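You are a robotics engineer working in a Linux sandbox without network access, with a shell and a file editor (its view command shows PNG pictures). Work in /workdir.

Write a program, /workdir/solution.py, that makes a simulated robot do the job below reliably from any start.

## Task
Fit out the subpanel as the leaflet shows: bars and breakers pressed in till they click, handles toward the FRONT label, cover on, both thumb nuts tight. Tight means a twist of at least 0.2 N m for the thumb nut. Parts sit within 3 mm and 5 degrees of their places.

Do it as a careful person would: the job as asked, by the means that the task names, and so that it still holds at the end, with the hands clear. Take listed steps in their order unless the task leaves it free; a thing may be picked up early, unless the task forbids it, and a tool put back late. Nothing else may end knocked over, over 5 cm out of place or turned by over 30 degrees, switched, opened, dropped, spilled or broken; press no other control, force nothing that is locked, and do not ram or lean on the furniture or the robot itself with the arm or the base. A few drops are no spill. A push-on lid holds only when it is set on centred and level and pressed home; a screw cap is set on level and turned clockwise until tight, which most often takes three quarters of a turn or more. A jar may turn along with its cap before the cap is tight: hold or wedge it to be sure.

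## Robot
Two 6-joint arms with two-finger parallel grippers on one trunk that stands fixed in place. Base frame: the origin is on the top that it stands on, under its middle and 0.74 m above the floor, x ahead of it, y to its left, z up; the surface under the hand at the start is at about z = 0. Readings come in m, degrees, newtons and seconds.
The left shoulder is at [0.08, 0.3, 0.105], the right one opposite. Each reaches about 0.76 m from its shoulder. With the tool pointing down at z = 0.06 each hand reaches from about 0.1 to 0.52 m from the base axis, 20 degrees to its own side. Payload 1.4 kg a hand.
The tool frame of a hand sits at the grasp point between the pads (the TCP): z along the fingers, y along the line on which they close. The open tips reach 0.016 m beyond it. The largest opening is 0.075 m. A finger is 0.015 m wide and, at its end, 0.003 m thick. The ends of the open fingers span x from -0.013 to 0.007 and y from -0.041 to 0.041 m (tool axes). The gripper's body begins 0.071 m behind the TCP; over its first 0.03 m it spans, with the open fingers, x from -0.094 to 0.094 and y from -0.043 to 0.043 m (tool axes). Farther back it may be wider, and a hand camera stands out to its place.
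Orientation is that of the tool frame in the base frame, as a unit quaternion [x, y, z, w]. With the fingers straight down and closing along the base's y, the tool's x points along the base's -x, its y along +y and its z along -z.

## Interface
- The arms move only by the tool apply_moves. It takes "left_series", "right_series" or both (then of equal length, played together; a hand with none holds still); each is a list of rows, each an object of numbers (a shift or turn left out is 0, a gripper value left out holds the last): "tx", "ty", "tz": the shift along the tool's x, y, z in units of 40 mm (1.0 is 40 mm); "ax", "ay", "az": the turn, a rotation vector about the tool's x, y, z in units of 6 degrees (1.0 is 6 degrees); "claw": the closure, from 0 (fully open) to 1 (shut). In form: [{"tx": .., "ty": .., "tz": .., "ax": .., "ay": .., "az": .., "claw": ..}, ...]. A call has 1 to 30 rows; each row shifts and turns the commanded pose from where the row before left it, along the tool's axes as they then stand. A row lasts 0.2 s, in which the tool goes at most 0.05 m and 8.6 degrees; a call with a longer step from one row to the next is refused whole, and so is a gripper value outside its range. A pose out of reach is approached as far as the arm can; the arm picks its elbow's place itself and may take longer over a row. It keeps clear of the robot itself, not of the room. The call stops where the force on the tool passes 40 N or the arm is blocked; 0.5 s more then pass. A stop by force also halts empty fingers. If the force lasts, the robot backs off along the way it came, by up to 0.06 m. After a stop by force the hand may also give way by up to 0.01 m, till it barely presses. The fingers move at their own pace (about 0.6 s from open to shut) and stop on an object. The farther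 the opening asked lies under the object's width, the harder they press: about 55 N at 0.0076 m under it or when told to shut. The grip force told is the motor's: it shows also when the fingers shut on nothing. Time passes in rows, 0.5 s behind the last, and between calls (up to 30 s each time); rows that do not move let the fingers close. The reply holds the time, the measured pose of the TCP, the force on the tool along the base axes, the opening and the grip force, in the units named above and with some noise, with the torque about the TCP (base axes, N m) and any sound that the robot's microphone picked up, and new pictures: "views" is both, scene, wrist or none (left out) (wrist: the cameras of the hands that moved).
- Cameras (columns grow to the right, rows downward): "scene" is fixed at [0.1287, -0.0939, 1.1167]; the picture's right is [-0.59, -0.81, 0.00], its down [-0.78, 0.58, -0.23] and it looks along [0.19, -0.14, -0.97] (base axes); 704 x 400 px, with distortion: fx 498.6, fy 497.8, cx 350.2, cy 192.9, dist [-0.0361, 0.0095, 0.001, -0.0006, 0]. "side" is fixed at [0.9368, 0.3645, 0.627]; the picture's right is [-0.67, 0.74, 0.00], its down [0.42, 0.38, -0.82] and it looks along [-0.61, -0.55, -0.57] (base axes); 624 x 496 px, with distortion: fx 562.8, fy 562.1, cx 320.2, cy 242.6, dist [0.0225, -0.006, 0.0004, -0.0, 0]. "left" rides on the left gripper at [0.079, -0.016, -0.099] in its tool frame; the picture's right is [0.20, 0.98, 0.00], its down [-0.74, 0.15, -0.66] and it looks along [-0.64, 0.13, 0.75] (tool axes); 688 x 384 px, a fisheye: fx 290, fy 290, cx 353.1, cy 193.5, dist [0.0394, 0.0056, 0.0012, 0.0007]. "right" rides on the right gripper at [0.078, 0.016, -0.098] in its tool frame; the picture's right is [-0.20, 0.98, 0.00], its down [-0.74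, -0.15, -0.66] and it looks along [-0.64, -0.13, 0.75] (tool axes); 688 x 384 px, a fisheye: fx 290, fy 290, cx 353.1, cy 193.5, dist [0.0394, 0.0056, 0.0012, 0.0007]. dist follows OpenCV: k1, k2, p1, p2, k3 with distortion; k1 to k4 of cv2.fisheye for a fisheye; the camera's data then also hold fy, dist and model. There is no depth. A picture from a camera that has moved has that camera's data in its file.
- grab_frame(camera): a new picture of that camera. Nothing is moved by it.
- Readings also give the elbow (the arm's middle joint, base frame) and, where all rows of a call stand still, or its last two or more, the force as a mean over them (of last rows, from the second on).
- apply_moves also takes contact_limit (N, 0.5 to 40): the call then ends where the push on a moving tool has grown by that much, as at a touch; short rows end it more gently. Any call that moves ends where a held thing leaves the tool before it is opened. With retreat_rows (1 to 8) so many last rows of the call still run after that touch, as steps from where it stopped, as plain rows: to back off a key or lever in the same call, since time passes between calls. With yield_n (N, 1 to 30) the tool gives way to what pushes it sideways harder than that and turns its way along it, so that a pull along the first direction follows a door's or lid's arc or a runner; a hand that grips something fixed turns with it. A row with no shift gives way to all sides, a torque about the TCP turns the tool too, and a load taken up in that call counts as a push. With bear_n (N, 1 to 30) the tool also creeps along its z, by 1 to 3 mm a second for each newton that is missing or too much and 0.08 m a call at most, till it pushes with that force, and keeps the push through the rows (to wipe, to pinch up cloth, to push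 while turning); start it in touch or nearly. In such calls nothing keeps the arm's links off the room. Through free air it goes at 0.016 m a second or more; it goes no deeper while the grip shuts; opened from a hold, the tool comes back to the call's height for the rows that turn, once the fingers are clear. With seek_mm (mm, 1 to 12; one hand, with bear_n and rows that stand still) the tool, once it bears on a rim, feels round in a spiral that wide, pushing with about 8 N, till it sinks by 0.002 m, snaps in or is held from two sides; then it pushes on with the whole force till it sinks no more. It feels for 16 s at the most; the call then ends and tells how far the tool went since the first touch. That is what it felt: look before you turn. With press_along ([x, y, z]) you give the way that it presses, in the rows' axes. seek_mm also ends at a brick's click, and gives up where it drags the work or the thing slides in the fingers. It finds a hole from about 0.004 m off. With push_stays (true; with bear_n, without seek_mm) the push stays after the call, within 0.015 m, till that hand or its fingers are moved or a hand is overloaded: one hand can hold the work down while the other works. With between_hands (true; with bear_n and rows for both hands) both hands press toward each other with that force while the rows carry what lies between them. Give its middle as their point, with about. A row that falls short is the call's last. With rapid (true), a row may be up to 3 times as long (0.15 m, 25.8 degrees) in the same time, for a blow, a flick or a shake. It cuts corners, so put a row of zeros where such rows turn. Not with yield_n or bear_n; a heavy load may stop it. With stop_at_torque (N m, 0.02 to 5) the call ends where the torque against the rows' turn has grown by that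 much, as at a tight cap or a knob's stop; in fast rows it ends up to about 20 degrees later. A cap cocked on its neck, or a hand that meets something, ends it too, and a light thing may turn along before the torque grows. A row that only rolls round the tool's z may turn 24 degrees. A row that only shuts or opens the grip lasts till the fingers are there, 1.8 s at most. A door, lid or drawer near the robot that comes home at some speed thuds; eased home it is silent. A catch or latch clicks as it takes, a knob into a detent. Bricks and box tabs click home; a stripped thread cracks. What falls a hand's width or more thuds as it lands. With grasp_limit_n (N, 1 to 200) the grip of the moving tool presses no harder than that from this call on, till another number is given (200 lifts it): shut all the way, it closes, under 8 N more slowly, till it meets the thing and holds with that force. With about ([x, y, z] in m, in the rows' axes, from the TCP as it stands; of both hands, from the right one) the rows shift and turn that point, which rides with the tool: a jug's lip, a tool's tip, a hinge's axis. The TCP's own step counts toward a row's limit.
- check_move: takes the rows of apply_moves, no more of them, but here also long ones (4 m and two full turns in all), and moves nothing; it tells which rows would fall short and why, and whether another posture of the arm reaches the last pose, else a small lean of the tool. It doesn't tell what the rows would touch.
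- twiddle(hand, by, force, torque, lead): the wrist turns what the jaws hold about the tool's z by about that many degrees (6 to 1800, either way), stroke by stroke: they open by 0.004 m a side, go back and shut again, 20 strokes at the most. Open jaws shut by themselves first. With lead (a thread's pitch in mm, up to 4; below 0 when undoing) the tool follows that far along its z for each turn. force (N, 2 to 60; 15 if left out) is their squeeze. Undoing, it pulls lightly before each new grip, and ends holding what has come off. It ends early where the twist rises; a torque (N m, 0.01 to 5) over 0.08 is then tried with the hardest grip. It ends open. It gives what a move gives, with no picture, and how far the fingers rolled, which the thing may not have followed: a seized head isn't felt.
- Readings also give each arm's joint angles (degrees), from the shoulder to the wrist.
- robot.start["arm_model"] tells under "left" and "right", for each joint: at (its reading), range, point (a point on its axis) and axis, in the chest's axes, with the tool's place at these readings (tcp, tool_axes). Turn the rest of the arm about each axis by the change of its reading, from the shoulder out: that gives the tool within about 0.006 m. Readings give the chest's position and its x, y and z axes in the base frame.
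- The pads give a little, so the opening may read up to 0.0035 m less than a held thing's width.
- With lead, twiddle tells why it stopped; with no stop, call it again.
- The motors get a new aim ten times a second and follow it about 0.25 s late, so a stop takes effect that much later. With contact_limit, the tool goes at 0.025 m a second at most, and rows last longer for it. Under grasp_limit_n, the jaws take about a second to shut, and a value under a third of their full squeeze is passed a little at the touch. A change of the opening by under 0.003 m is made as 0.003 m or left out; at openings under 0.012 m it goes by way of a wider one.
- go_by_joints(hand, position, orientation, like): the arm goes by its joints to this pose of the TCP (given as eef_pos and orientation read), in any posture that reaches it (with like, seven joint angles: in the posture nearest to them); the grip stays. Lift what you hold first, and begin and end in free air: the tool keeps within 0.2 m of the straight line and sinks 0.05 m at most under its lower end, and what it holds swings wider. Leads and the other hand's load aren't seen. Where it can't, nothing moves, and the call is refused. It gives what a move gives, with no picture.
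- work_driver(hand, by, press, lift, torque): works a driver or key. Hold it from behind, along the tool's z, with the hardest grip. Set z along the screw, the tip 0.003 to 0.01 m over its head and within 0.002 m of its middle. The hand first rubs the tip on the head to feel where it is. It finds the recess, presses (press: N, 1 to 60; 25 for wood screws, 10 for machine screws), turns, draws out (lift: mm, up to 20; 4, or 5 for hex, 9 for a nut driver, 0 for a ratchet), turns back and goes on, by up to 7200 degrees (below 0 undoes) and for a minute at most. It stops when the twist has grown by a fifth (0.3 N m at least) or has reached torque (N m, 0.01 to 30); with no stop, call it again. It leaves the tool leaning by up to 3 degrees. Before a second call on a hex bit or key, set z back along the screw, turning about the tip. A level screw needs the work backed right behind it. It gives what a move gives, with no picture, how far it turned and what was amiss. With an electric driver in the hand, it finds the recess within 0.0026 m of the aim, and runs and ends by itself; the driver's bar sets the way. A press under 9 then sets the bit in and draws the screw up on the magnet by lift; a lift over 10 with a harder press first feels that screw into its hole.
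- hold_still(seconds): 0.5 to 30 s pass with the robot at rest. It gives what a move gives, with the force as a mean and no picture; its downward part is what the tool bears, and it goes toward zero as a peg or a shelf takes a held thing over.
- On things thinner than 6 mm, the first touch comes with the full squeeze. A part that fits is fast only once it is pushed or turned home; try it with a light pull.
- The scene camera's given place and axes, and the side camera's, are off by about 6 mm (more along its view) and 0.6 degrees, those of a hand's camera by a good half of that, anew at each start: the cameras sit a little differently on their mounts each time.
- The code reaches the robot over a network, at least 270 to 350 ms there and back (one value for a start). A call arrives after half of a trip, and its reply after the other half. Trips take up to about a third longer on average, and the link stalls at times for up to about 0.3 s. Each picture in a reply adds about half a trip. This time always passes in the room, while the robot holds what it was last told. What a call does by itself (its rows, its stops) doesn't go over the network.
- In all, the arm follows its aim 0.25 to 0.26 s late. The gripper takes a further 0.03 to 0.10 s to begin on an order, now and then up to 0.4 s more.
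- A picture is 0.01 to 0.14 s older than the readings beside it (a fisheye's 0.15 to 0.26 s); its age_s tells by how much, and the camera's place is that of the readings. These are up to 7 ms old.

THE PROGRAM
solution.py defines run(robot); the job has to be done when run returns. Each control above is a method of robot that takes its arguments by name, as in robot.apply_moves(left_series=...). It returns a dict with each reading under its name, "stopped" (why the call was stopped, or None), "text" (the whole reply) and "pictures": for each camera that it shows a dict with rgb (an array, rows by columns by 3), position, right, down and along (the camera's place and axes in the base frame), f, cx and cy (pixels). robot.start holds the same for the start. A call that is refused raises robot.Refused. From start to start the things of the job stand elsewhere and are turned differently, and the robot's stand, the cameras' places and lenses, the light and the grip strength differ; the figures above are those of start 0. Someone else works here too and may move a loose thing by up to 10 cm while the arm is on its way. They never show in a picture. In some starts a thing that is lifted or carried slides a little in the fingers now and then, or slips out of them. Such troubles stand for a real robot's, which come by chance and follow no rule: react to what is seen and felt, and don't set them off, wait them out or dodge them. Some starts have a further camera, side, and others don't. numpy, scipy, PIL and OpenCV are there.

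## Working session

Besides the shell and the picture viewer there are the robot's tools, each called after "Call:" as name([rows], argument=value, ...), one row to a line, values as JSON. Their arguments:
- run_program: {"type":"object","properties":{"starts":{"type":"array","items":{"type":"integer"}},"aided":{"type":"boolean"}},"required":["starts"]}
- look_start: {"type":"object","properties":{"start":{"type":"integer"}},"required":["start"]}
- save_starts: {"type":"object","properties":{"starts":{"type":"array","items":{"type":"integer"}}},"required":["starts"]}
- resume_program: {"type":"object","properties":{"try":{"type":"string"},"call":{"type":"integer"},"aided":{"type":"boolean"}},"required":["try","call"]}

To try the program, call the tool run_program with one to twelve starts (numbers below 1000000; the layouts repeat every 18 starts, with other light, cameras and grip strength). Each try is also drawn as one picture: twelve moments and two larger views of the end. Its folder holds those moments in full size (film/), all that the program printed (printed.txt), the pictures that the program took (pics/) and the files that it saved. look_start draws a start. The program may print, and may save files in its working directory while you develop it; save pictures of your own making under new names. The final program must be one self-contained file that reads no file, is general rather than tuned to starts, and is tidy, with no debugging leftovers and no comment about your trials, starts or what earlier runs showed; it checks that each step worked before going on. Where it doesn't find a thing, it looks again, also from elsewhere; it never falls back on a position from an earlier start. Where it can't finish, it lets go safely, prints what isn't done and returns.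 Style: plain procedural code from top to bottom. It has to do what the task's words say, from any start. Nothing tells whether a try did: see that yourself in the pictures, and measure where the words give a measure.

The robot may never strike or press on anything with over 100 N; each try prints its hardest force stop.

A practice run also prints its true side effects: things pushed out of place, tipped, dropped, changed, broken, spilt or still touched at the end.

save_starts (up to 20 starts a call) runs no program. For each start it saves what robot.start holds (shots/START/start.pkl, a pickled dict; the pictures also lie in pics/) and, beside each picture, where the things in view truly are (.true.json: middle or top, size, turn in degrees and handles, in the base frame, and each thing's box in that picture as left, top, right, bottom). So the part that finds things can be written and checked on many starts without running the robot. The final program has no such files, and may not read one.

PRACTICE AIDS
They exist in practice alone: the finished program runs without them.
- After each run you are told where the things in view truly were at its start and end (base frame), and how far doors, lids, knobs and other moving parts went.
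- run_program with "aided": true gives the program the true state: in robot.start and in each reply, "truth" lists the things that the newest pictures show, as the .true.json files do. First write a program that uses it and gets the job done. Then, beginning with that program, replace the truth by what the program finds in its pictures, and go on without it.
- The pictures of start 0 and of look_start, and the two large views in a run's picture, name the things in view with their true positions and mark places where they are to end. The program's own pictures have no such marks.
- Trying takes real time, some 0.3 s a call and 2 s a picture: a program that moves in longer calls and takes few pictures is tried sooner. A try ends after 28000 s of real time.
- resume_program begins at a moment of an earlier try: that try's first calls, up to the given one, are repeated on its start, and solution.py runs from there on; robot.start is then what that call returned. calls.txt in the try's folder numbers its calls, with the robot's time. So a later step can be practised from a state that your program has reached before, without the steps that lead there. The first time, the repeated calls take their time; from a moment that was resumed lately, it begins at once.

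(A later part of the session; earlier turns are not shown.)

```bash
cd /workdir; cat src/80_handling.py
```

```text
# ---------------------------------------------------------------- picking up and setting down

FULL_GRIP = 200


def confirm(robot, arm, wanted):
    """Look, and make sure that these things are where they are thought to be."""
    for _ in range(2):
        picture, fits = look(robot, arm, wanted)
        strays = [thing for thing, fit in zip(wanted, fits) if not (fit and fit["good"])]
        if not strays:
            return picture
    if not is_held(strays[0]) and not strays[0]["seated"]:
        lose(strays[0])
    raise Setback(f"the {strays[0]['kind']} part is not seen where it should be")


def settle_on(robot, arm, goal):
    """Go down the last stretch to a pose, and make up for it if the arm comes to rest a little off it."""
    glide(robot, arm, goal, 0.006, load=UNLOADED)
    miss = (where(arm) - goal)[:3, 3]
    if 0.0015 < miss[Z] < 0.007 or 0.003 < norm(miss) < 0.009:
        glide(robot, arm, shift(*-miss * 0.8) @ goal, 0.006, load=UNLOADED)
    if apart(where(arm), goal)[0] > 0.007:
        raise Setback("the fingers did not get round the part")


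def close_on(robot, arm, part, grasp):
    """Shut the fingers on a part, which centres it between them, and check by their opening that they have it."""
    send(robot, arm, [], claw=1.0, still=2, grasp_limit_n=FULL_GRIP)
    if not -0.005 < arm["width"] - grasp["width"] < 0.004:
        raise Setback(f"the fingers did not close on the {part['kind']} part as they should")
    twist = to_twist(inv(where(arm) @ PINCH) @ where(part) @ grasp["pose"] @ PINCH)
    pose = PINCH @ from_twist(twist * (1, 0, 1, not is_thin(grasp), 1, 0)) @ inv(grasp["pose"] @ PINCH)
    part["taken from"] = where(part)
    reset_frame(part, arm, pose, about_tcp(pose, 1.5, 0.4, 1.5, 1.5 + abs(np.degrees(twist[3])) / 3, 2, 0.4))
    arm.update(holds=part, grasp=grasp, latched=False)


def open_up(robot, arm, gap, parent=None):
    """Let go; the part then rests on the table, or in its parent."""
    part, arm["holds"] = arm["holds"], None
    reset_frame(part, parent, inv(where(parent)) @ where(part), spread(1.5, 1.5, 1.5, 1.5, 1.5, 1.5))
    send(robot, arm, [], claw=claw_for(arm["width"] + gap), still=2, grasp_limit_n=FULL_GRIP)


def recognise(picture, camera, part):
    """Make sure, from close by, of a breaker's colour and of the way its handle points."""
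    kind, turn = identify(compare(picture, camera, [part]), part["kind"], relative(part, camera)[0])
    if (kind, turn) != (part["kind"], 0):
        pose = where(part) @ spin(Z, turn)
        part.update(kind=kind, shape=SHAPES[kind])
        reset_frame(part, None, pose, on_table(pose, 3, 3))
        raise Setback("a breaker is not of the colour, or not the way round, that it seemed")


def pick(robot, plan):
    """Fetch a part as planned, looking at it from above, from near by and in the fingers."""
    arm, part, grasp = plan["arm"], plan["part"], plan["grasp"]
    part["failures"].append((arm["hand"], grasp["number"]))
    take_turn(robot, arm)
    goal = where(part) @ plan["approach"]
    clear = -headroom(widen(height_map(), 0.012), goal[None], hand_points(arm["hand"], grasp["opening"]))[0] + 0.012
    travel(robot, arm, goal, max(clear, 0.045), claw=claw_for(grasp["opening"]), grasp_limit_n=FULL_GRIP)
    picture = confirm(robot, arm, [part])
    if part["kind"] in PAINT:
        recognise(picture, cameras[arm["hand"]], part)
    top_side = where(part)[:3, Z] * (1, 1, 0)  # a part that lies is come at from here, clear of its shoulders
    top_side -= goal[:3, Y] * (top_side @ goal[:3, Y])
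    for rise in (0.04, 0.018, 0.018, 0.018)[int(clear < 0.06):]:
        hover(robot, arm, shift(*0.01 * top_side) @ where(part) @ plan["approach"], rise)
        confirm(robot, arm, [part])
        if rise < 0.02 and norm((where(arm) - where(part) @ plan["approach"])[:2, 3] - 0.01 * top_side[:2]) < 0.005:
            break
    settle_on(robot, arm, where(part) @ plan["approach"])
    close_on(robot, arm, part, grasp)
    lift(robot, arm, 0.03)
    look(robot, arm, [part])
    part["failures"].clear()


def hover(robot, arm, goal, rise):
    """Move the tool straight to so much above a pose."""
    joints = raised(arm, goal, rise)
    if joints is None:
        raise Setback("a pose is out of reach")
    move(robot, arm, joints, 0.012)


def rest_on_table(part):
    """Take it that a part which was let go has settled into the stance nearest to its pose."""
    pose = where(part)
    stance = max(STANCES[part["kind"]], key=lambda s: s[Z, :3] @ pose[Z, :3])
    pose = levelled(pose, stance)
    reset_frame(part, None, pose, on_table(pose, 2, 0.01 if is_round(part["kind"], pose) else 3))


def set_down(robot, arm, pose):
    """Set the held part on the table in this pose and check that it stays so."""
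    part = arm["holds"]
    travel(robot, arm, pose @ inv(part["pose"]), 0.025)
    look(robot, arm, [part])
    glide(robot, arm, shift(z=0.006) @ pose @ inv(part["pose"]), 0.008)
    glide(robot, arm, pose @ inv(part["pose"]), 0.004, load=2.5 * DOWNWARD)
    move(robot, arm, arm["joints"], load=UNLOADED)
    open_up(robot, arm, 0.018)
    rest_on_table(part)
    lift(robot, arm, 0.04)
    confirm(robot, arm, [part])


# ---------------------------------------------------------------- fitting the parts in

def tool_for(arm, pose):
    """The tool's pose, or poses, that give the held part this pose in the enclosure."""
    return where(enclosure()) @ pose @ inv(arm["holds"]["pose"])


def offset_from(part, pose):
    """The twist from a pose in the enclosure to a part, in the enclosure's axes."""
    at = shift(*pose[:3, 3])
    return to_twist(inv(where(enclosure()) @ at) @ where(part) @ inv(pose) @ at)


def line_up(robot, arm, pose, rises, tolerance):
    """Bring the held part down over a pose in the enclosure, looking at both at each of these heights."""
    part = arm["holds"]
    travel(robot, arm, tool_for(arm, pose), rises[0])
    confirm(robot, arm, [part, enclosure()])
    for higher, rise in zip(rises, rises[1:]):
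        for attempt in range(4):
            if attempt:
                glide(robot, arm, tool_for(arm, shift(z=min(higher, rise + 0.012)) @ pose), 0.008)
            goal = tool_for(arm, shift(z=rise) @ pose)
            stopped = glide(robot, arm, goal, 0.005, contact_limit=22)["stopped"]
            if stopped or (where(arm) - goal)[Z, 3] > 0.007 or apart(where(arm), goal)[0] > 0.015:
                raise Setback(f"something is in the way of the {part['kind']} part")
            confirm(robot, arm, [part, enclosure()])
            miss = offset_from(part, shift(z=rise) @ pose)
            if norm(miss[:2]) + part["shape"]["radius"] * abs(miss[5]) / 2 < tolerance * (1 + attempt / 3):
                break


def bear_on(robot, arm, poses, force, point=(0, 0, 0), step=0.005):
    """Take the held part through poses in the enclosure while a point of it pushes with a force along its axes."""
    poses = np.reshape(poses, (-1, 4, 4))
    tools, base = tool_for(arm, poses), where(enclosure())
    force = np.tile(base[:3, :3] @ force, (len(poses), 1))
    levers = transform(base @ poses, [point])[:, 0] - tools[:, :3, 3]
    return move(robot, arm, joints_for(arm, tools), step, load=np.c_[force, np.cross(levers, force)], still=1)


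def press_home(robot, arm, tool, forces):
    """Push down at a pose of the tool, harder and harder, till a click is heard."""
    for force in forces:
        if arm["latched"] or move(robot, arm, joints_for(arm, tool), 0.006, load=force * DOWNWARD, still=1)["stopped"]:
            break
    move(robot, arm, joints_for(arm, tool), 0.008, load=3 * DOWNWARD)


def fit_breaker(robot, arm, goal):
    """Set a breaker on its blade, then press on its shoulders: fingers that still held it could lever it off again."""
    part, pose = arm["holds"], goal["pose"]
    line_up(robot, arm, goal["aside"] @ pose, (0.075, 0.06, 0.02), 0.0014)
    glide(robot, arm, tool_for(arm, goal["aside"] @ pose), 0.004, load=UNLOADED)
    for force in (4, 9, 14):
        bear_on(robot, arm, pose, (0, 0, -force))
        if offset_from(part, pose)[Z] < 0.0025:
            break
    else:
        raise Setback(f"the {part['kind']} breaker does not go onto its blade")
    bear_on(robot, arm, pose, (0, 0, -1))
    flip = 180 * (part["pose"][Y, Y] < 0)
    open_up(robot, arm, 0.008, enclosure())
    tool = where(enclosure()) @ pose @ shift(z=0.04 + FINGERTIP) @ spin(Z, flip) @ DOWN
    glide(robot, arm, tool, 0.004, load=UNLOADED)
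    press_home(robot, arm, tool, (14, 22, 29, 36, 42, 48))


def fit_bar(robot, arm, goal):
    """The pockets leave no play, so one corner goes in first, is slid against their walls, and the rest follows."""
    pitch, roll, corner = BAR_PITCH, BAR_ROLL, transform(goal["turn"], BAR_CORNER * goal["corner"])
    line_up(robot, arm, tipped(goal, pitch, roll, (0.0035, 0.003, 0)), (0.04, 0.02, 0.009), 0.0015)
    glide(robot, arm, tool_for(arm, tipped(goal, pitch, roll, (0.0035, 0.003, 0.0015))), 0.004, load=UNLOADED)
    stages = [([tipped(goal, pitch, roll, (0, 0.003, 0.002))], (4, 0, 1), corner),
              ([tipped(goal, pitch, roll, (0, 0.001, 0.001))], (2, 2.5, 3), corner),
              ([tipped(goal, pitch * k / 3, roll, (0, 0.001, 0.001)) for k in (2, 1, 0)], (3, 2, 3), corner / 2),
              ([tipped(goal, 0, roll * k / 3) for k in (3, 2, 1, 0)], (1, 1.5, 6), (0, 0, 0))]
    for poses, force, point in stages:
        bear_on(robot, arm, poses, force * (goal["corner"] - (0, 0, 1)), point)
    press_home(robot, arm, tool_for(arm, goal["pose"]), (10, 16, 24))
    if not arm["latched"]:
        raise Setback(f"the {arm['holds']['kind']} bar did not click in")
    open_up(robot, arm, 0.009, enclosure())


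def fit_cover(robot, arm, goal):
    """Lower the cover over the studs and the breakers' noses, rocking it a little so that it doesn't jam."""
    part, pose = arm["holds"], goal["aside"] @ goal["pose"]
    line_up(robot, arm, pose, (0.05, 0.036, 0.02), 0.001)
    glide(robot, arm, tool_for(arm, shift(z=0.008) @ pose), 0.004, load=UNLOADED)
    rocking = [shift(z=0.004) @ pose @ spin(X, a) @ spin(Y, b / 2) @ spin(Z, (a + b) / 3) for a, b in circle(2, 6)]
    bear_on(robot, arm, [*rocking, *rocking, goal["pose"]], (0, 0, -3))
    if offset_from(part, goal["pose"])[Z] > 0.006:
        raise Setback("the cover does not go over its studs")
    move(robot, arm, arm["joints"], load=UNLOADED)
    open_up(robot, arm, 0.013, enclosure())
    reset_frame(part, enclosure(), goal["pose"], spread(1, 1, 1, 0.5, 0.3, 0.3))


def joined(shape, part, pose):
    """A shape with a part built into it."""
    return assemble(shape["solids"] + [solid(1000 * transform(pose, s["points"]), s["colour"]) for s in part["solids"]])


def fit_in(robot, arm, goal):
    """Put the held part into its seat, let go, and look whether it sits there."""
    part, seat, pose = arm["holds"], goal["seat"], goal["pose"]
    {"cover": fit_cover, "brass": fit_bar, "silver": fit_bar}.get(seat["kind"], fit_breaker)(robot, arm, goal)
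    lift(robot, arm, 0.04)
    look(robot, arm, [part, enclosure()])
    miss = offset_from(part, pose)
    astray = max(norm(miss[:3]) / 0.003, part["shape"]["radius"] * norm(miss[3:]) / 0.004) > 1
    if astray if seat["kind"] == "cover" else not arm["latched"]:
        raise Setback(f"the {part['kind']} part does not sit in its place")
    SHAPES["enclosure"] = joined(SHAPES["enclosure"], part["shape"], pose)
    seat.update(part=part, done=True)
    part["seated"] = True
    if seat["kind"] != "cover":
        enclosure()["shape"] = SHAPES["enclosure"]
        things[:] = [thing for thing in things if thing is not part]


# ---------------------------------------------------------------- the thumb nuts

NUT_GRASP = GRASPS["nut"][0]
NUT_PERCH = 0.0065  # how high over its seat a nut rests before its thread has taken


def around_stud(arm, seat, start, end):
    """Joint readings that roll the fingers round a nut, clockwise from above, between two angles of the last joint."""
    axis = where(enclosure()) @ shift(*seat["pose"][:2, 3], seat["part"]["pose"][Z, 3])
    joints = joints_for(arm, axis @ spin(Z, np.arange(360.0, -360, -4)) @ NUT_GRASP["pose"])
    within = room_in_joints(joints) > 1
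    if not within.any():
        raise Setback("a nut is out of reach")
    first = np.where(within, np.abs(joints[:, 5] - start), np.inf)[:90].argmin()
    return joints[first:first + max(np.argmax((joints[first:, 5] > end) | ~within[first:]), 1)]


def start_nut(robot, arm, goal):
    """Set the held nut on its stud, give it a first turn, and try with a light pull that it has taken."""
    nut, seat, pose = arm["holds"], goal["seat"], goal["aside"] @ goal["pose"]
    perched = shift(z=NUT_PERCH) @ pose
    line_up(robot, arm, pose, (0.045, 0.028, 0.016), 0.001)
    glide(robot, arm, tool_for(arm, shift(z=-0.001) @ perched), 0.004, load=UNLOADED)
    bear_on(robot, arm, perched, (0, 0, -4))
    bear_on(robot, arm, perched @ spin(Z, -np.arange(0.0, 121, 5)), (0, 0, -5), step=0.03)
    bear_on(robot, arm, shift(z=0.004) @ perched @ spin(Z, -120), (0, 0, 3))
    confirm(robot, arm, [nut, enclosure()])
    miss = offset_from(nut, goal["pose"])
    if miss[Z] > NUT_PERCH + 0.002 or norm(miss[:2]) > 0.003:
        raise Setback("the nut did not take on its stud")
    move(robot, arm, arm["joints"], load=UNLOADED)
    open_up(robot, arm, 0.012, enclosure())
    reset_frame(nut, enclosure(), seat["pose"] @ shift(z=miss[Z]), spread(0.3, 0.3, 1, 0.3, 0.3, 0.01))
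    nut["seated"], seat["part"] = True, nut


def return_to_nut(robot, seat):
    """Bring the open fingers of the better placed arm round a nut that is on its stud. Returns that arm."""
    nut = seat["part"]
    arm = min(arms.values(), key=lambda a: abs(norm(where(nut)[:2, 3] - shoulder(a["hand"])[:2]) - 0.27))
    take_turn(robot, arm)
    for rise in (0.04, 0.018):
        goal = tool_at(arm, around_stud(arm, seat, 0, 0)[0])
        travel(robot, arm, goal, rise, claw=claw_for(0.04), grasp_limit_n=FULL_GRIP)
        confirm(robot, arm, [nut, enclosure()])
    settle_on(robot, arm, tool_at(arm, around_stud(arm, seat, 0, 0)[0]))
    return arm


def twist_tight(robot, arm, stroke):
    """Go through a stroke in small steps, and tell whether the twist has grown to well over what counts as tight."""
    twists = [0.0]
    for joints in stroke:
        reply = move(robot, arm, joints, 0.01, load=2 * DOWNWARD, still=2)
        twists.append(reply[arm["hand"] + "_wrist_torque"][Z])
        if min(twists[-2:]) > 0.42 or min(twists[-5:]) > 0.3:
            return True
    return False


def tighten(robot, arm, seat):
    """Run a nut down its stud with a light grip, stroke by stroke; once it resists, twist it on with a hard one."""
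    nut, resists = seat["part"], False
    for _ in range(30):
        move(robot, arm, around_stud(arm, seat, -100, arm["joints"][5])[::-1], 0.03)
        loosen(nut, spread(0.1, 0.1, 0.8, 0.1, 0.1, 0.01))
        confirm(robot, arm, [nut])
        stroke = around_stud(arm, seat, -100, 90)
        send(robot, arm, [], claw=1.0, still=1, grasp_limit_n=FULL_GRIP if resists else 12)
        if resists:
            seat["done"] = twist_tight(robot, arm, stroke[1:13]) and offset_from(nut, seat["pose"])[Z] < 0.002
            resists = False
        else:
            resists = bool(move(robot, arm, stroke, 0.03, load=2 * DOWNWARD, stop_at_torque=0.12)["stopped"])
        if resists or seat["done"]:
            move(robot, arm, arm["joints"], load=UNLOADED)
        send(robot, arm, [], claw=claw_for(0.037), still=2, grasp_limit_n=FULL_GRIP)
        if seat["done"]:
            lift(robot, arm, 0.03)
            return
    raise Setback("a nut does not get tight")
```

```bash
cd /workdir; cat src/75_planning.py src/90_main.py src/60_grasps.py
```

```text
# ---------------------------------------------------------------- planning
# A part goes to its seat at once where one grasp suits both ends. Else it is first set down, turned,
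# tipped up or nearer, as often as it takes.

BAR_CORNER = np.array([0.04, 0.0049, 0.0])
BAR_PITCH, BAR_ROLL = 7, 20
SKEWS = np.array([0.0, -6, 6, -12, 12, -18, 18])
PINCH = shift(z=0.011)  # where the fingertips bear, in the tool frame
STOP_COST = 1.2


def is_due(part):
    """Whether a part belongs to the leaflet's first unfinished step."""
    step = min(seat["step"] for seat in seats if not seat["done"])
    return any(seat["kind"] == part["kind"] and seat["step"] == step for seat in seats)


def tipped(goal, pitch, roll, inset=(0, 0, 0), yaw=0.0):
    """A bar's pose in the enclosure, tipped up about its leading corner, which lies so far inside and above its place."""
    signs = goal["corner"]
    corner = BAR_CORNER * signs
    return (goal["seat"]["pose"] @ shift(*corner + np.multiply(inset, (0, 0, 1) - signs))
            @ spin(Z, yaw * signs[X] * signs[Y]) @ spin(Y, pitch * signs[X]) @ spin(X, -roll * signs[Y])
            @ shift(*-corner) @ goal["turn"])


def way_in(goal):
    """Poses in the enclosure through which a part has to pass."""
    pose, kind = goal["pose"], goal["seat"]["kind"]
    if kind in BARS:
        return [pose, *(tipped(goal, BAR_PITCH, BAR_ROLL, (0.003, 0.003, rise)) for rise in (0, 0.02))]
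    if kind == "nut":
        return [shift(z=0.025) @ pose, pose @ spin(Z, -120)]
    return [pose, shift(z=0.06 if kind in PAINT else 0.03) @ pose]


def seat_goals(part):
    """The open seats for a part, each with every turn in which it may sit there.

    A bar may go in with either end first; the signs of its leading corner say which. That corner faces the breakers.
    """
    turns = {"nut": range(0, 360, 30), "brass": (0, 180), "silver": (0, 180)}.get(part["kind"], (0,))
    if part["kind"] == "cover":
        turns = (180 * ((inv(where(enclosure())) @ where(part))[X, X] < 0),)
    return [{"seat": seat, "turn": spin(Z, turn), "pose": seat["pose"] @ spin(Z, turn),
             "corner": np.array([end, -np.sign(seat["pose"][Y, 3]), 0.0])}
            for seat in seats if seat["kind"] == part["kind"] and not seat["part"]
            for turn in turns for end in ((1, -1) if part["kind"] in BARS else (1,))]


def resting_places(part):
    """Poses in which a part could be set down: on free spots among places where things have been seen to stand."""
    ground = np.array(room["ground"] + [shoulder(hand)[:2] for hand in SIDE])
    table = widen(draw_blocks([np.c_[ground, np.ones(len(ground))]]), 0.03) > 0
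    clearance = cv2.distanceTransform((table & (height_map(part) == 0)).astype(np.uint8), cv2.DIST_L2, 5) * CELL
    spots = places_around((0.33, 0), (0.2, 0.7), 0.01)
    reach = np.min([norm(spots - shoulder(hand)[:2], axis=1) for hand in SIDE], 0)
    merits = np.minimum(clearance[cells(spots)], 0.09) - norm(spots - where(part)[:2, 3], axis=1) / 20
    merits[(clearance[cells(spots)] < part["shape"]["radius"] + 0.008) | (reach < 0.15) | (reach > 0.45)] = -1
    for other in loose_parts():
        merits[(norm(spots - where(other)[:2, 3], axis=1) < 0.13) & is_due(other) & (not is_due(part))] = -1
    chosen = []
    while len(chosen) < 30 and merits.max() > -1:
        chosen.append(spots[merits.argmax()])
        merits[norm(spots - chosen[-1], axis=1) < 0.045] = -1
    return np.array([shift(*spot) @ spin(Z, yaw) @ stance for spot in chosen for yaw in range(0, 360, 20)
                     for stance in STANCES[part["kind"]]]).reshape(-1, 4, 4)


def obstacles(part):
    """Height maps with ever wider margins, each with the cost of cutting into it."""
    heights = height_map(part)
    return [(widen(heights, margin), price) for margin, price in ((0.003, np.inf), (0.007, 0.8), (0.014, 0.3))]


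def tool_costs(arm, poses, points, maps, elbow_room=0.015):
    """What it costs to have the hand at these poses: more where it is cramped, infinite where it can't be."""
    costs = np.where(np.abs(poses[:, Z, Y]) < 0.35, np.arccos(np.clip(-poses[:, Z, Z], -1, 1)) / 2, np.inf)
    costs[poses[:, Z, 3] + (poses[:, Z, :3] @ points.T).min(1) < 0.001] = np.inf
    fine = np.flatnonzero(np.isfinite(costs))
    if len(fine):
        joints = joints_for(arm, poses[fine])
        spare = room_in_joints(joints)
        costs[fine] += np.where(spare > 1.5, 0.008 * np.maximum(12 - spare, 0) ** 2, np.inf)
        fine, joints = fine[spare > 1.5], joints[spare > 1.5]
        spare = self_clearance(arm, joints, points) - elbow_room
        costs[fine] += np.where(spare > 0, 70 * np.maximum(0.02 - spare, 0), np.inf)
        for heights, price in maps:
            gaps = np.minimum(headroom(heights, poses[fine], points), arm_headroom(arm, joints, heights))
            costs[fine[gaps < 0.001]] += price
    return costs


def table_costs(arm, grasp, poses, maps):
    """What it costs to take up or set down a part at each of these poses with a grasp."""
    return tool_costs(arm, poses @ grasp["pose"], hand_points(arm["hand"], grasp["opening"]), maps)


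def seat_costs(arm, grasp, goals, maps):
    """What it costs to put a part into each of these seats with a grasp."""
    if not grasp["final"] or not goals:
        return np.full(len(goals), np.inf)
    poses = where(enclosure()) @ np.array([way_in(goal) for goal in goals])
    points = hand_points(arm["hand"], grasp["width"])
    costs = tool_costs(arm, poses.reshape(-1, 4, 4) @ grasp["pose"], points[points[:, Z] < -0.03], maps, -0.005)
    reach = norm(poses[:, 0, :2, 3] - shoulder(arm["hand"])[:2], axis=1)
    tried = [penalty(goal["seat"], arm, grasp) for goal in goals]
    return costs.reshape(len(goals), -1).max(1) + 2 * np.abs(reach - 0.25) + tried


def penalty(subject, arm, grasp):
    """What speaks against an arm and a grasp, where they have failed with this part or seat before."""
    return sum(0.3 * (hand == arm["hand"]) * (1 + 2 * (number == grasp["number"])) for hand, number in subject["failures"])


def skewed(grasp):
    """The grasp, and the same with the fingers leaning sideways, which reaches farther."""
    return grasp["pose"] @ PINCH @ spin(X, SKEWS) @ shift(z=-np.abs(SKEWS) * 1e-4) @ inv(PINCH)


def is_thin(grasp):
    """Whether shutting the fingers rolls a part into line with them."""
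    return grasp["width"] < 0.02


def prospects(part, maps, at_once):
    """What is left to do with a part: from each way of holding it, with or without a stop, and from each resting place."""
    goals = seat_goals(part)
    ways = [(arm, grasp) for arm in arms.values() for grasp in GRASPS[part["kind"]] if grasp["final"] or not at_once]
    places = np.zeros((0, 4, 4)) if at_once else resting_places(part)
    resting = np.array([table_costs(arm, grasp, places, maps) for arm, grasp in ways])
    onward = seating = np.array([seat_costs(arm, grasp, goals, maps).min(initial=np.inf) for arm, grasp in ways])
    for _ in range(4):
        from_places = STOP_COST + (resting + onward[:, None]).min(0)
        stopping = (resting + from_places).min(1, initial=np.inf)
        onward = np.minimum(seating, stopping)
    return {"ways": ways, "seating": seating, "stopping": stopping, "places": places, "from places": from_places}


def plan_for(part, at_once):
    """The cheapest way to begin with a part: its arm, its grasp, and how the fingers lean."""
    maps = obstacles(part)
    ahead = prospects(part, maps, at_once)
    totals = []
    for (arm, grasp), seating, stopping in zip(ahead["ways"], ahead["seating"], ahead["stopping"]):
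        straight = (is_thin(grasp) | (np.abs(SKEWS) < 10)) & is_due(part)
        totals.append(table_costs(arm, {**grasp, "pose": skewed(grasp)}, where(part), maps) + np.abs(SKEWS) / 12
                      + penalty(part, arm, grasp) + 0.3 * is_parked(arm) + np.where(straight, min(seating, stopping), stopping))
    way, skew = np.unravel_index(np.argmin(totals), np.shape(totals))
    arm, grasp = ahead["ways"][way]
    return {"cost": np.min(totals), "part": part, "arm": arm, "grasp": grasp, "approach": skewed(grasp)[skew]}


def choose_plan(parts):
    """The plan to follow next for one of these parts; None if no hand can get at any of them."""
    for at_once, limit in ((True, STOP_COST + 0.3), (False, np.inf)):
        best = min((plan_for(part, at_once) for part in parts), key=lambda plan: plan["cost"], default=None)
        if best and best["cost"] < limit:
            return best
    return None


def grasp_in_use(arm):
    """The grasp as the part truly lies in the fingers; it is final only if it is close to one that is."""
    pose = inv(arm["holds"]["pose"])
    misses = [np.hypot(*np.divide(apart(pose, grasp["pose"]), (0.008, 14))) for grasp in GRASPS[arm["holds"]["kind"]]]
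    nearest = GRASPS[arm["holds"]["kind"]][np.argmin(misses)]
    return {**nearest, "pose": pose, "final": nearest["final"] and min(misses) < 1}


def choose_goal(arm):
    """Where to take the held part: a seat with its turn, or else a pose on the table."""
    part, grasp = arm["holds"], grasp_in_use(arm)
    goals, maps = seat_goals(part) if is_due(part) else [], obstacles(part)
    costs = seat_costs(arm, grasp, goals, maps)
    if costs.min(initial=np.inf) > STOP_COST:
        ahead = prospects(part, maps, at_once=False)
        stops = table_costs(arm, grasp, ahead["places"], maps) + np.minimum(ahead["from places"], 50)
        goals += [{"seat": None, "pose": place} for place in ahead["places"]]
        costs = np.r_[costs, stops]
    return goals[costs.argmin()] if np.isfinite(costs.min(initial=np.inf)) else {"seat": None, "pose": part["taken from"]}


# ---------------------------------------------------------------- the job

PATIENCE = 14  # moves in a row that may pass without a part getting into its seat


def next_plan():
    """A plan for a part that is due or, if no hand can get at one, for a part that stands in the way; or None."""
    due = [part for part in loose_parts() if is_due(part)]
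    others = [part for part in loose_parts() if not is_due(part) and part["kind"] != "cover"]
    near = [part for part in others if any(apart(where(part), where(d))[0] < 0.11 for d in due)]
    return choose_plan(due) or choose_plan(near)


def deliver(robot, arm):
    """Take the held part to its seat, or set it down so that it is easier to fetch for that."""
    goal = choose_goal(arm)
    if not goal["seat"]:
        set_down(robot, arm, goal["pose"])
        return
    tries = len(goal["seat"]["failures"])
    goal["aside"] = shift(*circle(0.001 * (tries > 1), 7)[3 * tries % 7])  # in case the camera keeps erring one way
    goal["seat"]["failures"].append((arm["hand"], grasp_in_use(arm)["number"]))
    if goal["seat"]["kind"] == "nut":
        start_nut(robot, arm, goal)
        tighten(robot, arm, goal["seat"])
    else:
        fit_in(robot, arm, goal)


def advance(robot):
    """Do the next thing that the job needs."""
    if not room["surveyed"] or not enclosure():
        survey(robot)
    if not enclosure():
        raise Setback("the enclosure is not found")
    loose_nuts = [seat for seat in seats if seat["part"] and not seat["done"]]
    if loose_nuts:
        tighten(robot, return_to_nut(robot, loose_nuts[0]), loose_nuts[0])
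        return
    if not any(arm["holds"] for arm in arms.values()):
        plan = next_plan()
        if plan is None:
            for part in loose_parts():
                part["lost"] = is_due(part)
            room["surveyed"] = False
            raise Setback("no part that is due is found within reach")
        pick(robot, plan)
    deliver(robot, next(arm for arm in arms.values() if arm["holds"]))


def draw_back(robot):
    """Get the hands clear of whatever they were working on."""
    for arm in arms.values():
        if not is_parked(arm):
            move(robot, arm, arm["joints"], load=UNLOADED)
            if not arm["holds"]:
                send(robot, arm, [], claw=claw_for(arm["width"] + 0.012), still=2, grasp_limit_n=FULL_GRIP)
            lift(robot, arm, max(0.02, 0.13 - where(arm)[Z, 3]))
            if arm["holds"]:
                look(robot, arm, [arm["holds"]])


def attempt(robot, action, *arguments):
    """Carry out an action and tell whether it went through."""
    try:
        action(robot, *arguments)
    except (Setback, robot.Refused) as trouble:
        print("Setback:", trouble)
        return False
    return True


def work(robot):
    idle = 0
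    while idle < PATIENCE and not all(seat["done"] for seat in seats):
        done = sum(seat["done"] for seat in seats)
        if not attempt(robot, advance):
            attempt(robot, draw_back)
        idle = 0 if sum(seat["done"] for seat in seats) > done else idle + 1


def run(robot):
    set_up(robot.start)
    seats[:] = list_seats()
    room["fixed"] = np.full(MAP_SIZE, UNSEEN_HEIGHT, np.float32)
    for hand, arm in arms.items():
        sight(robot.start["pictures"][hand], cameras[hand], arm)
    work(robot)
    for arm in arms.values():
        if arm["holds"]:
            attempt(robot, set_down, arm, arm["holds"]["taken from"])
        attempt(robot, park, arm)
    undone = [seat["kind"] for seat in seats if not seat["done"]]
    print("Not done: " + ", ".join(undone) if undone else "The subpanel is fitted out.")
# ---------------------------------------------------------------- grasps and seats

FINGERTIP = 0.0156
BARS = ("brass", "silver")


def depth_inside(shape, points):
    """How deep the deepest of the points lies in a shape; negative if all are outside."""
    return max(-(points @ s["planes"][:, :3].T + s["planes"][:, 3]).max(1).min() for s in shape["solids"])


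def grasps_about(kind, pinch, width, tilts, depths, final=-1):
    """Grasps that close along the y axis of a frame in the part, tilted about it, each as deep as it may go.

    Those tilted by no more than final will do to set the part into its seat.
    """
    grasps, opening = [], min(width + 0.017, 0.075)
    fingers = hand_points("right", opening)
    for tilt, flip in itertools.product(tilts, (0, 180)):
        for depth in depths if abs(tilt) < 20 or kind in PAINT else depths[-1:]:
            pose = pinch @ spin(Y, tilt) @ spin(Z, flip) @ DOWN @ shift(z=depth / 1000 - FINGERTIP)
            if depth_inside(SHAPES[kind], transform(pose, fingers)) < -0.0019:
                grasps.append({"pose": pose, "width": width, "opening": opening, "final": abs(tilt) <= final})
                break
    return grasps


def grasps_for(kind):
    steep = [s * t for s in (-1, 1) for t in (10, 20, 30, 36, 42, 48, 55)]
    if kind in PAINT:
        width = 2 * SHAPES[kind]["points"][:, X].max()
        nose = grasps_about(kind, shift(z=0.0505), 0.044, [0, *steep, -70, 70, -90, 90], (8, 7, 6, 5, 4), 0)
        for grasp in nose[:2]:  # higher and off the middle, so that the fingers' flare clears the next breaker
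            grasp["pose"] = grasp["pose"] @ shift(0.0035, 0, -0.0015)
        flanks = grasps_about(kind, shift(z=0.03) @ spin(Z, 90), width, range(-180, 180, 45), (6,))
        for s, (y, height) in itertools.product((-1, 1), ((0.014, 0.056), (0.0315, 0.04), (-0.0315, 0.04))):
            pinch = shift(s * (width / 2 - 0.0118), y, height / 2) @ spin(X, 90) @ spin(Y, s * 90)
            flanks += grasps_about(kind, pinch, height, (0, -25, 25), (5,))
        return nose + flanks
    if kind == "nut":
        return [grasp for turn in range(0, 180, 30) for grasp in grasps_about(
            kind, shift(z=0.01) @ spin(Z, turn), 0.025, (0, -12, 12, -24, 24, -45, 45, -135, 135, 180), (5, 3), 0)]
    if kind == "cover":
        return [grasp for y in (-0.0585, 0.0585)
                for grasp in grasps_about(kind, shift(0, y, 0.011), 0.012, (0,), (5,), 0)]
    return (grasps_about(kind, shift(z=0.009), 0.01, [0, *steep, -140, 140, 180], (4, 2), 30)
            + grasps_about(kind, shift(0.0055, 0, 0.0082) @ spin(X, 90), 0.0165,
                           [side + t for side in (0, 180) for t in (0, *steep)], (3, 0)))


def list_seats():
    """Where each part belongs in the enclosure, in the order of the leaflet's steps."""
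    places = [("brass", 0, shift(-0.03, -0.062, 0.0302)), ("silver", 0, shift(0.03, 0.062, 0.0302))]
    slots = 0
    for colour in BREAKER_ROW:
        wide = 2 if colour == "green" else 1
        places.append((colour, 1, shift((slots + wide / 2 - 6) * SLOT_PITCH / 1000, 0, 0.01)))
        slots += wide
    places += [("cover", 2, shift(z=0.052)), ("nut", 3, shift(-0.15, -0.064, 0.055)), ("nut", 3, shift(0.15, 0.064, 0.055))]
    return [{"kind": kind, "step": step, "pose": pose, "part": None, "done": False, "failures": []}
            for kind, step, pose in places]


GRASPS = {kind: [{**grasp, "number": number} for number, grasp in enumerate(grasps_for(kind))]
          for kind in SHAPES if kind != "enclosure"}
```

```bash
cd /workdir; cat src/55_motion.py src/50_room.py; cat dev/test12.py
```

```text
# ---------------------------------------------------------------- moving

UNLOADED = np.zeros(6)
DOWNWARD = np.array([0, 0, -1.0, 0, 0, 0])


class Setback(Exception):
    """A step did not go as planned."""


def claw_for(width):
    return float(np.clip(1 - width / 0.075, 0, 1))


def lose(thing):
    """Give up a thing's place, and keep above wherever it may be till the table has been surveyed again."""
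    around = np.c_[circle(0.13 + thing["shape"]["radius"], 12) + where(thing)[:2, 3], np.full(12, 0.08)]
    room.update(fixed=np.maximum(room["fixed"], draw_blocks([around])), surveyed=False)
    for other in things:
        other["lost"] |= other is thing or other["parent"] is thing
    for arm in arms.values():
        if arm["holds"] is thing:
            arm["holds"] = None
            reset_frame(thing, None, where(thing), MODEL_ERROR)


def follow(arm, reply):
    """Take in a reply. Where the robot has dropped the pose that it was told, aim on from where it stands."""
    take_readings(reply)
    if reply["stopped"]:
        arm.update(aim=read_tool(reply, arm["hand"]), adrift=True)
    elif "out of reach" in reply["text"]:
        arm.update(aim=forward(arm["hand"], arm["joints"] + arm["sag"]), adrift=True)
    for sound in re.findall("snap|click|pop", " ".join(re.findall("heard:.*", reply["text"]))):
        arm["latched"] = sound != "pop"
    if arm["holds"] and arm["width"] < 0.5 * arm["grasp"]["width"]:
        lose(arm["holds"])
        raise Setback("a part has slipped out of the fingers")


def send(robot, arm, aims, claw=None, still=0, **options):
    """Command the tool through these poses, one row each. Returns the last reply."""
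    rows = []
    for aim in [*aims, *[aims[-1] if len(aims) else arm["aim"]] * still]:
        twist = to_twist(inv(arm["aim"]) @ aim)
        rows.append(dict(zip(("tx", "ty", "tz", "ax", "ay", "az"),
                             map(float, np.r_[twist[:3] / 0.04, np.degrees(twist[3:]) / 6]))))
        arm["aim"] = aim
    if claw is not None:
        rows[0]["claw"] = claw
    while rows:
        now, rows = rows[:30], rows[30:]
        reply = robot.apply_moves(**{arm["hand"] + "_series": now}, **options)
        follow(arm, reply)
        if reply["stopped"] or "out of reach" in reply["text"]:
            break
    return reply


def paced(arm, commands, step):
    """Poses for joint commands, spaced evenly by at most a step a row and eased at both ends."""
    start = inverse(arm["hand"], arm["aim"])
    path = np.r_[[start if np.isfinite(start).all() else arm["joints"]], commands]
    path = np.concatenate([path[:1]] + [np.linspace(a, b, int(np.abs(b - a).max() / 3) + 2)[1:]
                                        for a, b in zip(path, path[1:])])
    poses = forward(arm["hand"], path)
    moves = np.array([apart(a, b) for a, b in zip(poses, poses[1:])])
    length = np.r_[0, np.cumsum(np.maximum(moves[:, 0] / step, moves[:, 1] / min(7.5, 400 * step)) + 1e-9)]
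    strides = np.r_[0.5, np.ones(int(length[-1])), 0.5, 0.2]
    marks = np.cumsum(strides) / strides.sum() * length[-1]
    return forward(arm["hand"], np.array([np.interp(marks, length, column) for column in path.T]).T)


def move(robot, arm, way, step=0.035, load=None, **options):
    """Take the joints through these readings, making up for their sag and friction.

    With load (force and torque about the TCP in base axes, one or one for each reading) the tool bears on what
    it touches. Without, it is in free air, and how far it falls short is remembered as sag.
    """
    way = np.atleast_2d(way)
    heading = np.clip(np.diff(np.r_[[arm["joints"]], way], axis=0) / 0.04, -1, 1)
    commands = way + arm["sag"] + STICTION * heading
    if load is not None:
        commands = commands + load @ jacobian(arm["hand"], way[-1]) / STIFFNESS
    commands = np.clip(commands, JOINT_LOW + (0, 0, 15, 0, 0, 0) + 0.3, JOINT_HIGH - 0.3)
    reply = send(robot, arm, paced(arm, commands, step), **options)
    if load is None and not reply["stopped"]:
        miss = commands[-1] - STICTION * heading[-1] - arm["sag"] - arm["joints"]
        arm["sag"] = np.clip(arm["sag"] + miss * np.abs(heading[-1]) * (np.abs(miss).max() < 5), -5, 5)
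    return reply


def glide(robot, arm, goal, step=0.012, **options):
    """Move the tool straight to a pose."""
    way = joints_for(arm, between(where(arm), goal))
    if room_in_joints(way[-1]) < -2:
        raise Setback("a pose is out of reach")
    return move(robot, arm, way[np.isfinite(way).all(1)], step, **options)


def lift(robot, arm, rise, **options):
    """Raise the tool straight up, leaning it only as far as the joints demand."""
    here = where(arm)
    way = [raised(arm, here, height) for height in np.linspace(0, rise, int(rise / 0.012) + 2)[1:]]
    return move(robot, arm, [joints for joints in way if joints is not None] or arm["joints"], 0.015, **options)


def realign(robot, arm):
    """Tell an arm in free air its aim outright, since a stop leaves that aim known only roughly."""
    aim = arm["aim"]
    try:
        reply = robot.go_by_joints(hand=arm["hand"], position=aim[:3, 3].tolist(), like=list(arm["told"]),
                                   orientation=Rotation.from_matrix(aim[:3, :3]).as_quat().tolist())
    except robot.Refused:
        return
    arm["adrift"] = False
    follow(arm, reply)
    arm["sag"] = np.clip(np.nan_to_num(inverse(arm["hand"], aim) - arm["joints"]), -2, 2)


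def travel(robot, arm, goal, rise=0.0, **options):
    """Take the tool to a pose, or to so much above it, by a way that is clear of everything."""
    if arm["adrift"]:
        realign(robot, arm)
    way = find_way(arm, goal, rise)
    if way is None:
        raise Setback("no clear way was found")
    reply = move(robot, arm, way, **options)
    if reply["stopped"]:
        raise Setback("the arm was stopped on its way: " + str(reply["stopped"]))
    if apart(where(arm), tool_at(arm, way[-1]))[0] > 0.04:
        raise Setback("the arm did not get to where it was sent")
    return reply


def slack_of(thing):
    """How far a thing may have slid, in the fingers or on what it rests on, since it was last seen."""
    if is_held(thing):
        return about_tcp(thing["pose"], 3, 0.3, 3, 1, 6, 1)
    turn = 0.01 if is_round(thing["kind"], where(thing)) else 0.25 / thing["shape"]["radius"]
    return on_table(where(thing), 4, turn) + spread(1, 1, 1.5, turn / 4, turn / 4, 0.01)


def is_central(thing, camera):
    """Whether a thing lies well within a hand camera's view."""
    x, y, z = transform(relative(thing, camera)[0], thing["shape"]["middle"])
    return abs(x) < 1.3 * z + thing["shape"]["radius"] / 3 and abs(y) < 0.6 * z + thing["shape"]["radius"] / 3


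def look(robot, arm, wanted=()):
    """Take a picture with the hand's camera and learn from all that it shows. Returns it and the wanted fits."""
    picture = send(robot, arm, [], still=1, views="wrist")["pictures"][arm["hand"]]
    camera = cameras[arm["hand"]]
    if not arm["holds"] and arm["width"] > 0.01:
        sight(picture, camera, arm)
    fits = [sight(picture, camera, thing, slack_of(thing)) for thing in wanted]
    fits = [fit if not fit or fit["good"] else sight(picture, camera, thing, 12 * slack_of(thing))
            for thing, fit in zip(wanted, fits)]
    others = [t for t in things if not t["lost"] and not any(t is w for w in wanted) and is_central(t, camera)]
    for thing in sorted(others, key=lambda t: norm(relative(t, camera)[0][:3, 3]) / t["shape"]["radius"])[:4 - len(wanted)]:
        sight(picture, camera, thing)
    return picture, fits


# ---------------------------------------------------------------- room to move in

CELL = 0.002
MAP_CORNER = np.array([-0.3, -0.9])
MAP_SIZE = (560, 860)
room = {"fixed": np.zeros(MAP_SIZE, np.float32), "ground": [], "in vain": [], "calibrated": False, "surveyed": False}


def cells(points):
    """Map indices under points."""
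    index = np.rint(np.nan_to_num((points[..., :2] - MAP_CORNER) / CELL)).astype(int)
    return np.clip(index[..., 0], 0, MAP_SIZE[0] - 1), np.clip(index[..., 1], 0, MAP_SIZE[1] - 1)


def draw_blocks(blocks):
    """Height map of convex blocks, each given by its corners."""
    heights = np.zeros(MAP_SIZE, np.float32)
    for corners in sorted(blocks, key=lambda c: c[:, Z].max()):
        footprint = cv2.convexHull(np.rint((corners[:, :2] - MAP_CORNER)[:, ::-1] / CELL * 16).astype(np.int32))
        cv2.fillConvexPoly(heights, footprint, float(corners[:, Z].max()), shift=4)
    return heights


def widen(heights, radius):
    size = 2 * round(radius / CELL) + 1
    return cv2.dilate(heights, cv2.getStructuringElement(cv2.MORPH_ELLIPSE, (size, size)))


def map_things(without=None):
    """The heights of the known things."""
    blocks = []
    for thing in things:
        if thing is not without and not thing["lost"] and not is_held(thing):
            pose = where(thing)
            blocks += [transform(pose, s["points"]) for s in thing["shape"]["solids"]]
    return draw_blocks(blocks)


def height_map(without=None):
    """The heights of all that stands on the table."""
    return np.maximum(room["fixed"], map_things(without))


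def is_held(thing):
    return any(arm["holds"] is thing for arm in arms.values())


def hand_points(hand, width):
    """Points, in the tool frame, on the fingers, the gripper's body, its motor and its camera."""
    depths = [section[0] for section in FINGER_SECTIONS]
    points = []
    for z in (15.9, 10, 3, -5, -14, -24, -35, -47, -60):
        x0, x1, y0, y1 = (np.interp(-z, np.negative(depths), [section[i][j] for section in FINGER_SECTIONS])
                          for i in (1, 2) for j in (0, 1))
        points += [(x, s * (500 * width + y), z) for x in np.linspace(x0, x1, int((x1 - x0) / 16) + 2)
                   for y in ((y1,) if z > -20 else (y0, y1)) for s in (-1, 1)]
    points += itertools.product(np.linspace(-94, 12, 6), np.linspace(-45, 45, 5), (-71,))
    points += itertools.product((-94, -60), (-45, 0, 45), (-101,))
    points += [(a - 44, b, z) for a, b in circle(38, 8) for z in (-130, -165, -200)]
    points += itertools.product((66, 98), -16 * SIDE[hand] + np.array([-15, 15]), (-88, -122))
    points += [(x, -10 * SIDE[hand], -104) for x in (15, 40)]
    return np.array(points) / 1000


def part_points(shape):
    """Points spread along a shape's longer edges."""
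    points = []
    for a, b in shape["edges"]:
        if norm(b - a) > 0.008:
            points += list(np.linspace(a, b, int(norm(b - a) / 0.02) + 2))
    return np.array(points)[np.unique(np.round(np.array(points) / 0.008), axis=0, return_index=True)[1]]


def load_points(arm, width):
    """Points, in the tool frame, on a hand and on what it holds."""
    part = arm["holds"]
    held = transform(part["pose"], part_points(part["shape"])) if part else np.zeros((0, 3))
    return np.r_[hand_points(arm["hand"], width), held]


def headroom(heights, poses, points):
    """For each pose, the least height of the points over what is under them."""
    placed = transform(poses, points)
    return (placed[..., Z] - heights[cells(placed)]).min(-1)


def arm_headroom(arm, joints, heights):
    """The same for the forearm and the wrist."""
    chain = links(arm["hand"], joints)
    elbow, wrist, hand = (chain[k][..., :3, 3] for k in (2, 3, 4))
    placed = np.stack([hand, wrist, (2 * wrist + elbow) / 3, (wrist + 2 * elbow) / 3], -2)
    outside = norm(placed[..., :2] - shoulder(arm["hand"])[:2], axis=-1) > 0.12
    return np.where(outside, placed[..., Z] - 0.045 - heights[cells(placed)], 1.0).min(-1)


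def self_clearance(arm, joints, points):
    """How much farther the hand's points are from the upper arm and the shoulder than the robot demands."""
    chain = links(arm["hand"], joints)
    x, y, z = np.moveaxis(transform(inv(chain[1]) @ chain[-1], points), -1, 0)
    along = np.clip(z, 0, UPPER_ARM)
    return (np.sqrt(x * x + y * y + (z - along) ** 2) - 0.058 + 0.2 * np.minimum(along, 0.1)).min(-1)


def raised(arm, pose, rise):
    """Joint readings with the tool so much higher, leaning outward only as far as it must; None if it can't be."""
    outward = pose[:2, 3] - shoulder(arm["hand"])[:2]
    heading = spin(Z, np.degrees(np.arctan2(outward[1], outward[0])))
    leans = heading @ spin(Y, -np.arange(0.0, min(60, 1 + 400 * rise), 1.5)) @ inv(heading)
    joints = joints_for(arm, shift(*pose[:3, 3] + (0, 0, rise)) @ leans @ shift(*-pose[:3, 3]) @ pose)
    fine = np.flatnonzero(room_in_joints(joints) > (1.5 if rise else -2))
    return joints[fine[0]] if len(fine) else None


def between(start, end, step=0.015, turn=4.0):
    """Poses along the straight way from one pose to another, without the first."""
    distance, angle = apart(start, end)
    twist = to_twist(inv(start) @ end)
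    count = int(max(distance / step, angle / turn)) + 1
    return np.array([start @ from_twist(twist * k / count) for k in range(1, count + 1)])


def find_way(arm, goal, rise=0.0):
    """Joint readings that take the tool up, across and down to so much above a goal; None if no way is clear."""
    heights = widen(height_map(), 0.016)
    points = load_points(arm, arm["width"])
    here = where(arm)
    best, best_gap = None, 0.004
    for level in np.arange(min(here[Z, 3], goal[Z, 3] + rise), 0.4, 0.02):
        climbs = max(level - here[Z, 3], 0.0), max(level - goal[Z, 3], rise)
        tops = raised(arm, here, climbs[0]), raised(arm, goal, climbs[1])
        if tops[0] is None or tops[1] is None:
            continue
        across = np.linspace(*tops, int((np.abs(tops[1] - tops[0]) / (2, 2, 2, 4, 4, 6)).max()) + 2)
        gap = min(headroom(heights, tool_at(arm, across), points).min(), arm_headroom(arm, across, heights).min(),
                  0.015 + self_clearance(arm, across, points).min())
        if gap > best_gap:
            best, best_gap = (climbs, across), gap
        if best_gap > 0.02:
            break
    if best is None or raised(arm, goal, rise) is None:
        return None
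    climbs, across = best
    up = [raised(arm, here, height) for height in np.arange(0.015, climbs[0], 0.015)]
    down = [raised(arm, goal, height) for height in np.arange(rise, climbs[1] - 0.003, 0.015)[::-1]]
    return np.array([joints for joints in [*up, *across[0 if climbs[0] else 1:], *down] if joints is not None])


# bars only, with probes
_CAP[0]=1500
_ls=list_seats
def list_seats(): return _ls()[:2]
_bo=bear_on;_G=[None]
_fb=fit_bar
def fit_bar(robot,arm,goal):
    _G[0]=goal;say('TRIAL',arm['holds']['kind'],arm['hand'],goal['corner'],'tilt',round(np.degrees(np.arccos(abs(arm['holds']['pose'][2,2])))));_fb(robot,arm,goal)
def probe(robot,arm,goal,tag):
    corner=transform(goal["turn"], BAR_CORNER * goal["corner"])
    part=arm['holds'];cam=cameras[arm['hand']];G=goal['seat']['pose'];sg=goal['corner']+(0,0,1)
    def co(T):
        t=to_twist(inv(G)@T@inv(goal['turn']));return np.r_[(transform(inv(G)@T,corner)-BAR_CORNER*goal['corner'])*1000*sg,np.degrees(t[3:])*(-sg[1],sg[0],sg[0]*sg[1])]
    r=send(robot,arm,[],still=1,views='wrist');fit=measure(r['pictures'][arm['hand']],cam,enclosure(),9*slack_of(enclosure()))
    rd=co(inv(where(enclosure()))@where(part));c=co(inv(fit['pose'])@relative(part,cam)[0]) if fit else rd*0
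    say('  P',tag,'read',r1(rd),'cam',r1(c),round(fit['support'],2) if fit else None,'F',r[arm['hand']+'_force'])
def bear_on(robot,arm,poses,force,*a,**k):
    if abs(force[0])==4: probe(robot,arm,_G[0],'down')
    r=_bo(robot,arm,poses,force,*a,**k);probe(robot,arm,_G[0],{4:'N',2:'y',3:'pitch',1:'flat'}[abs(force[0])]);return r
```

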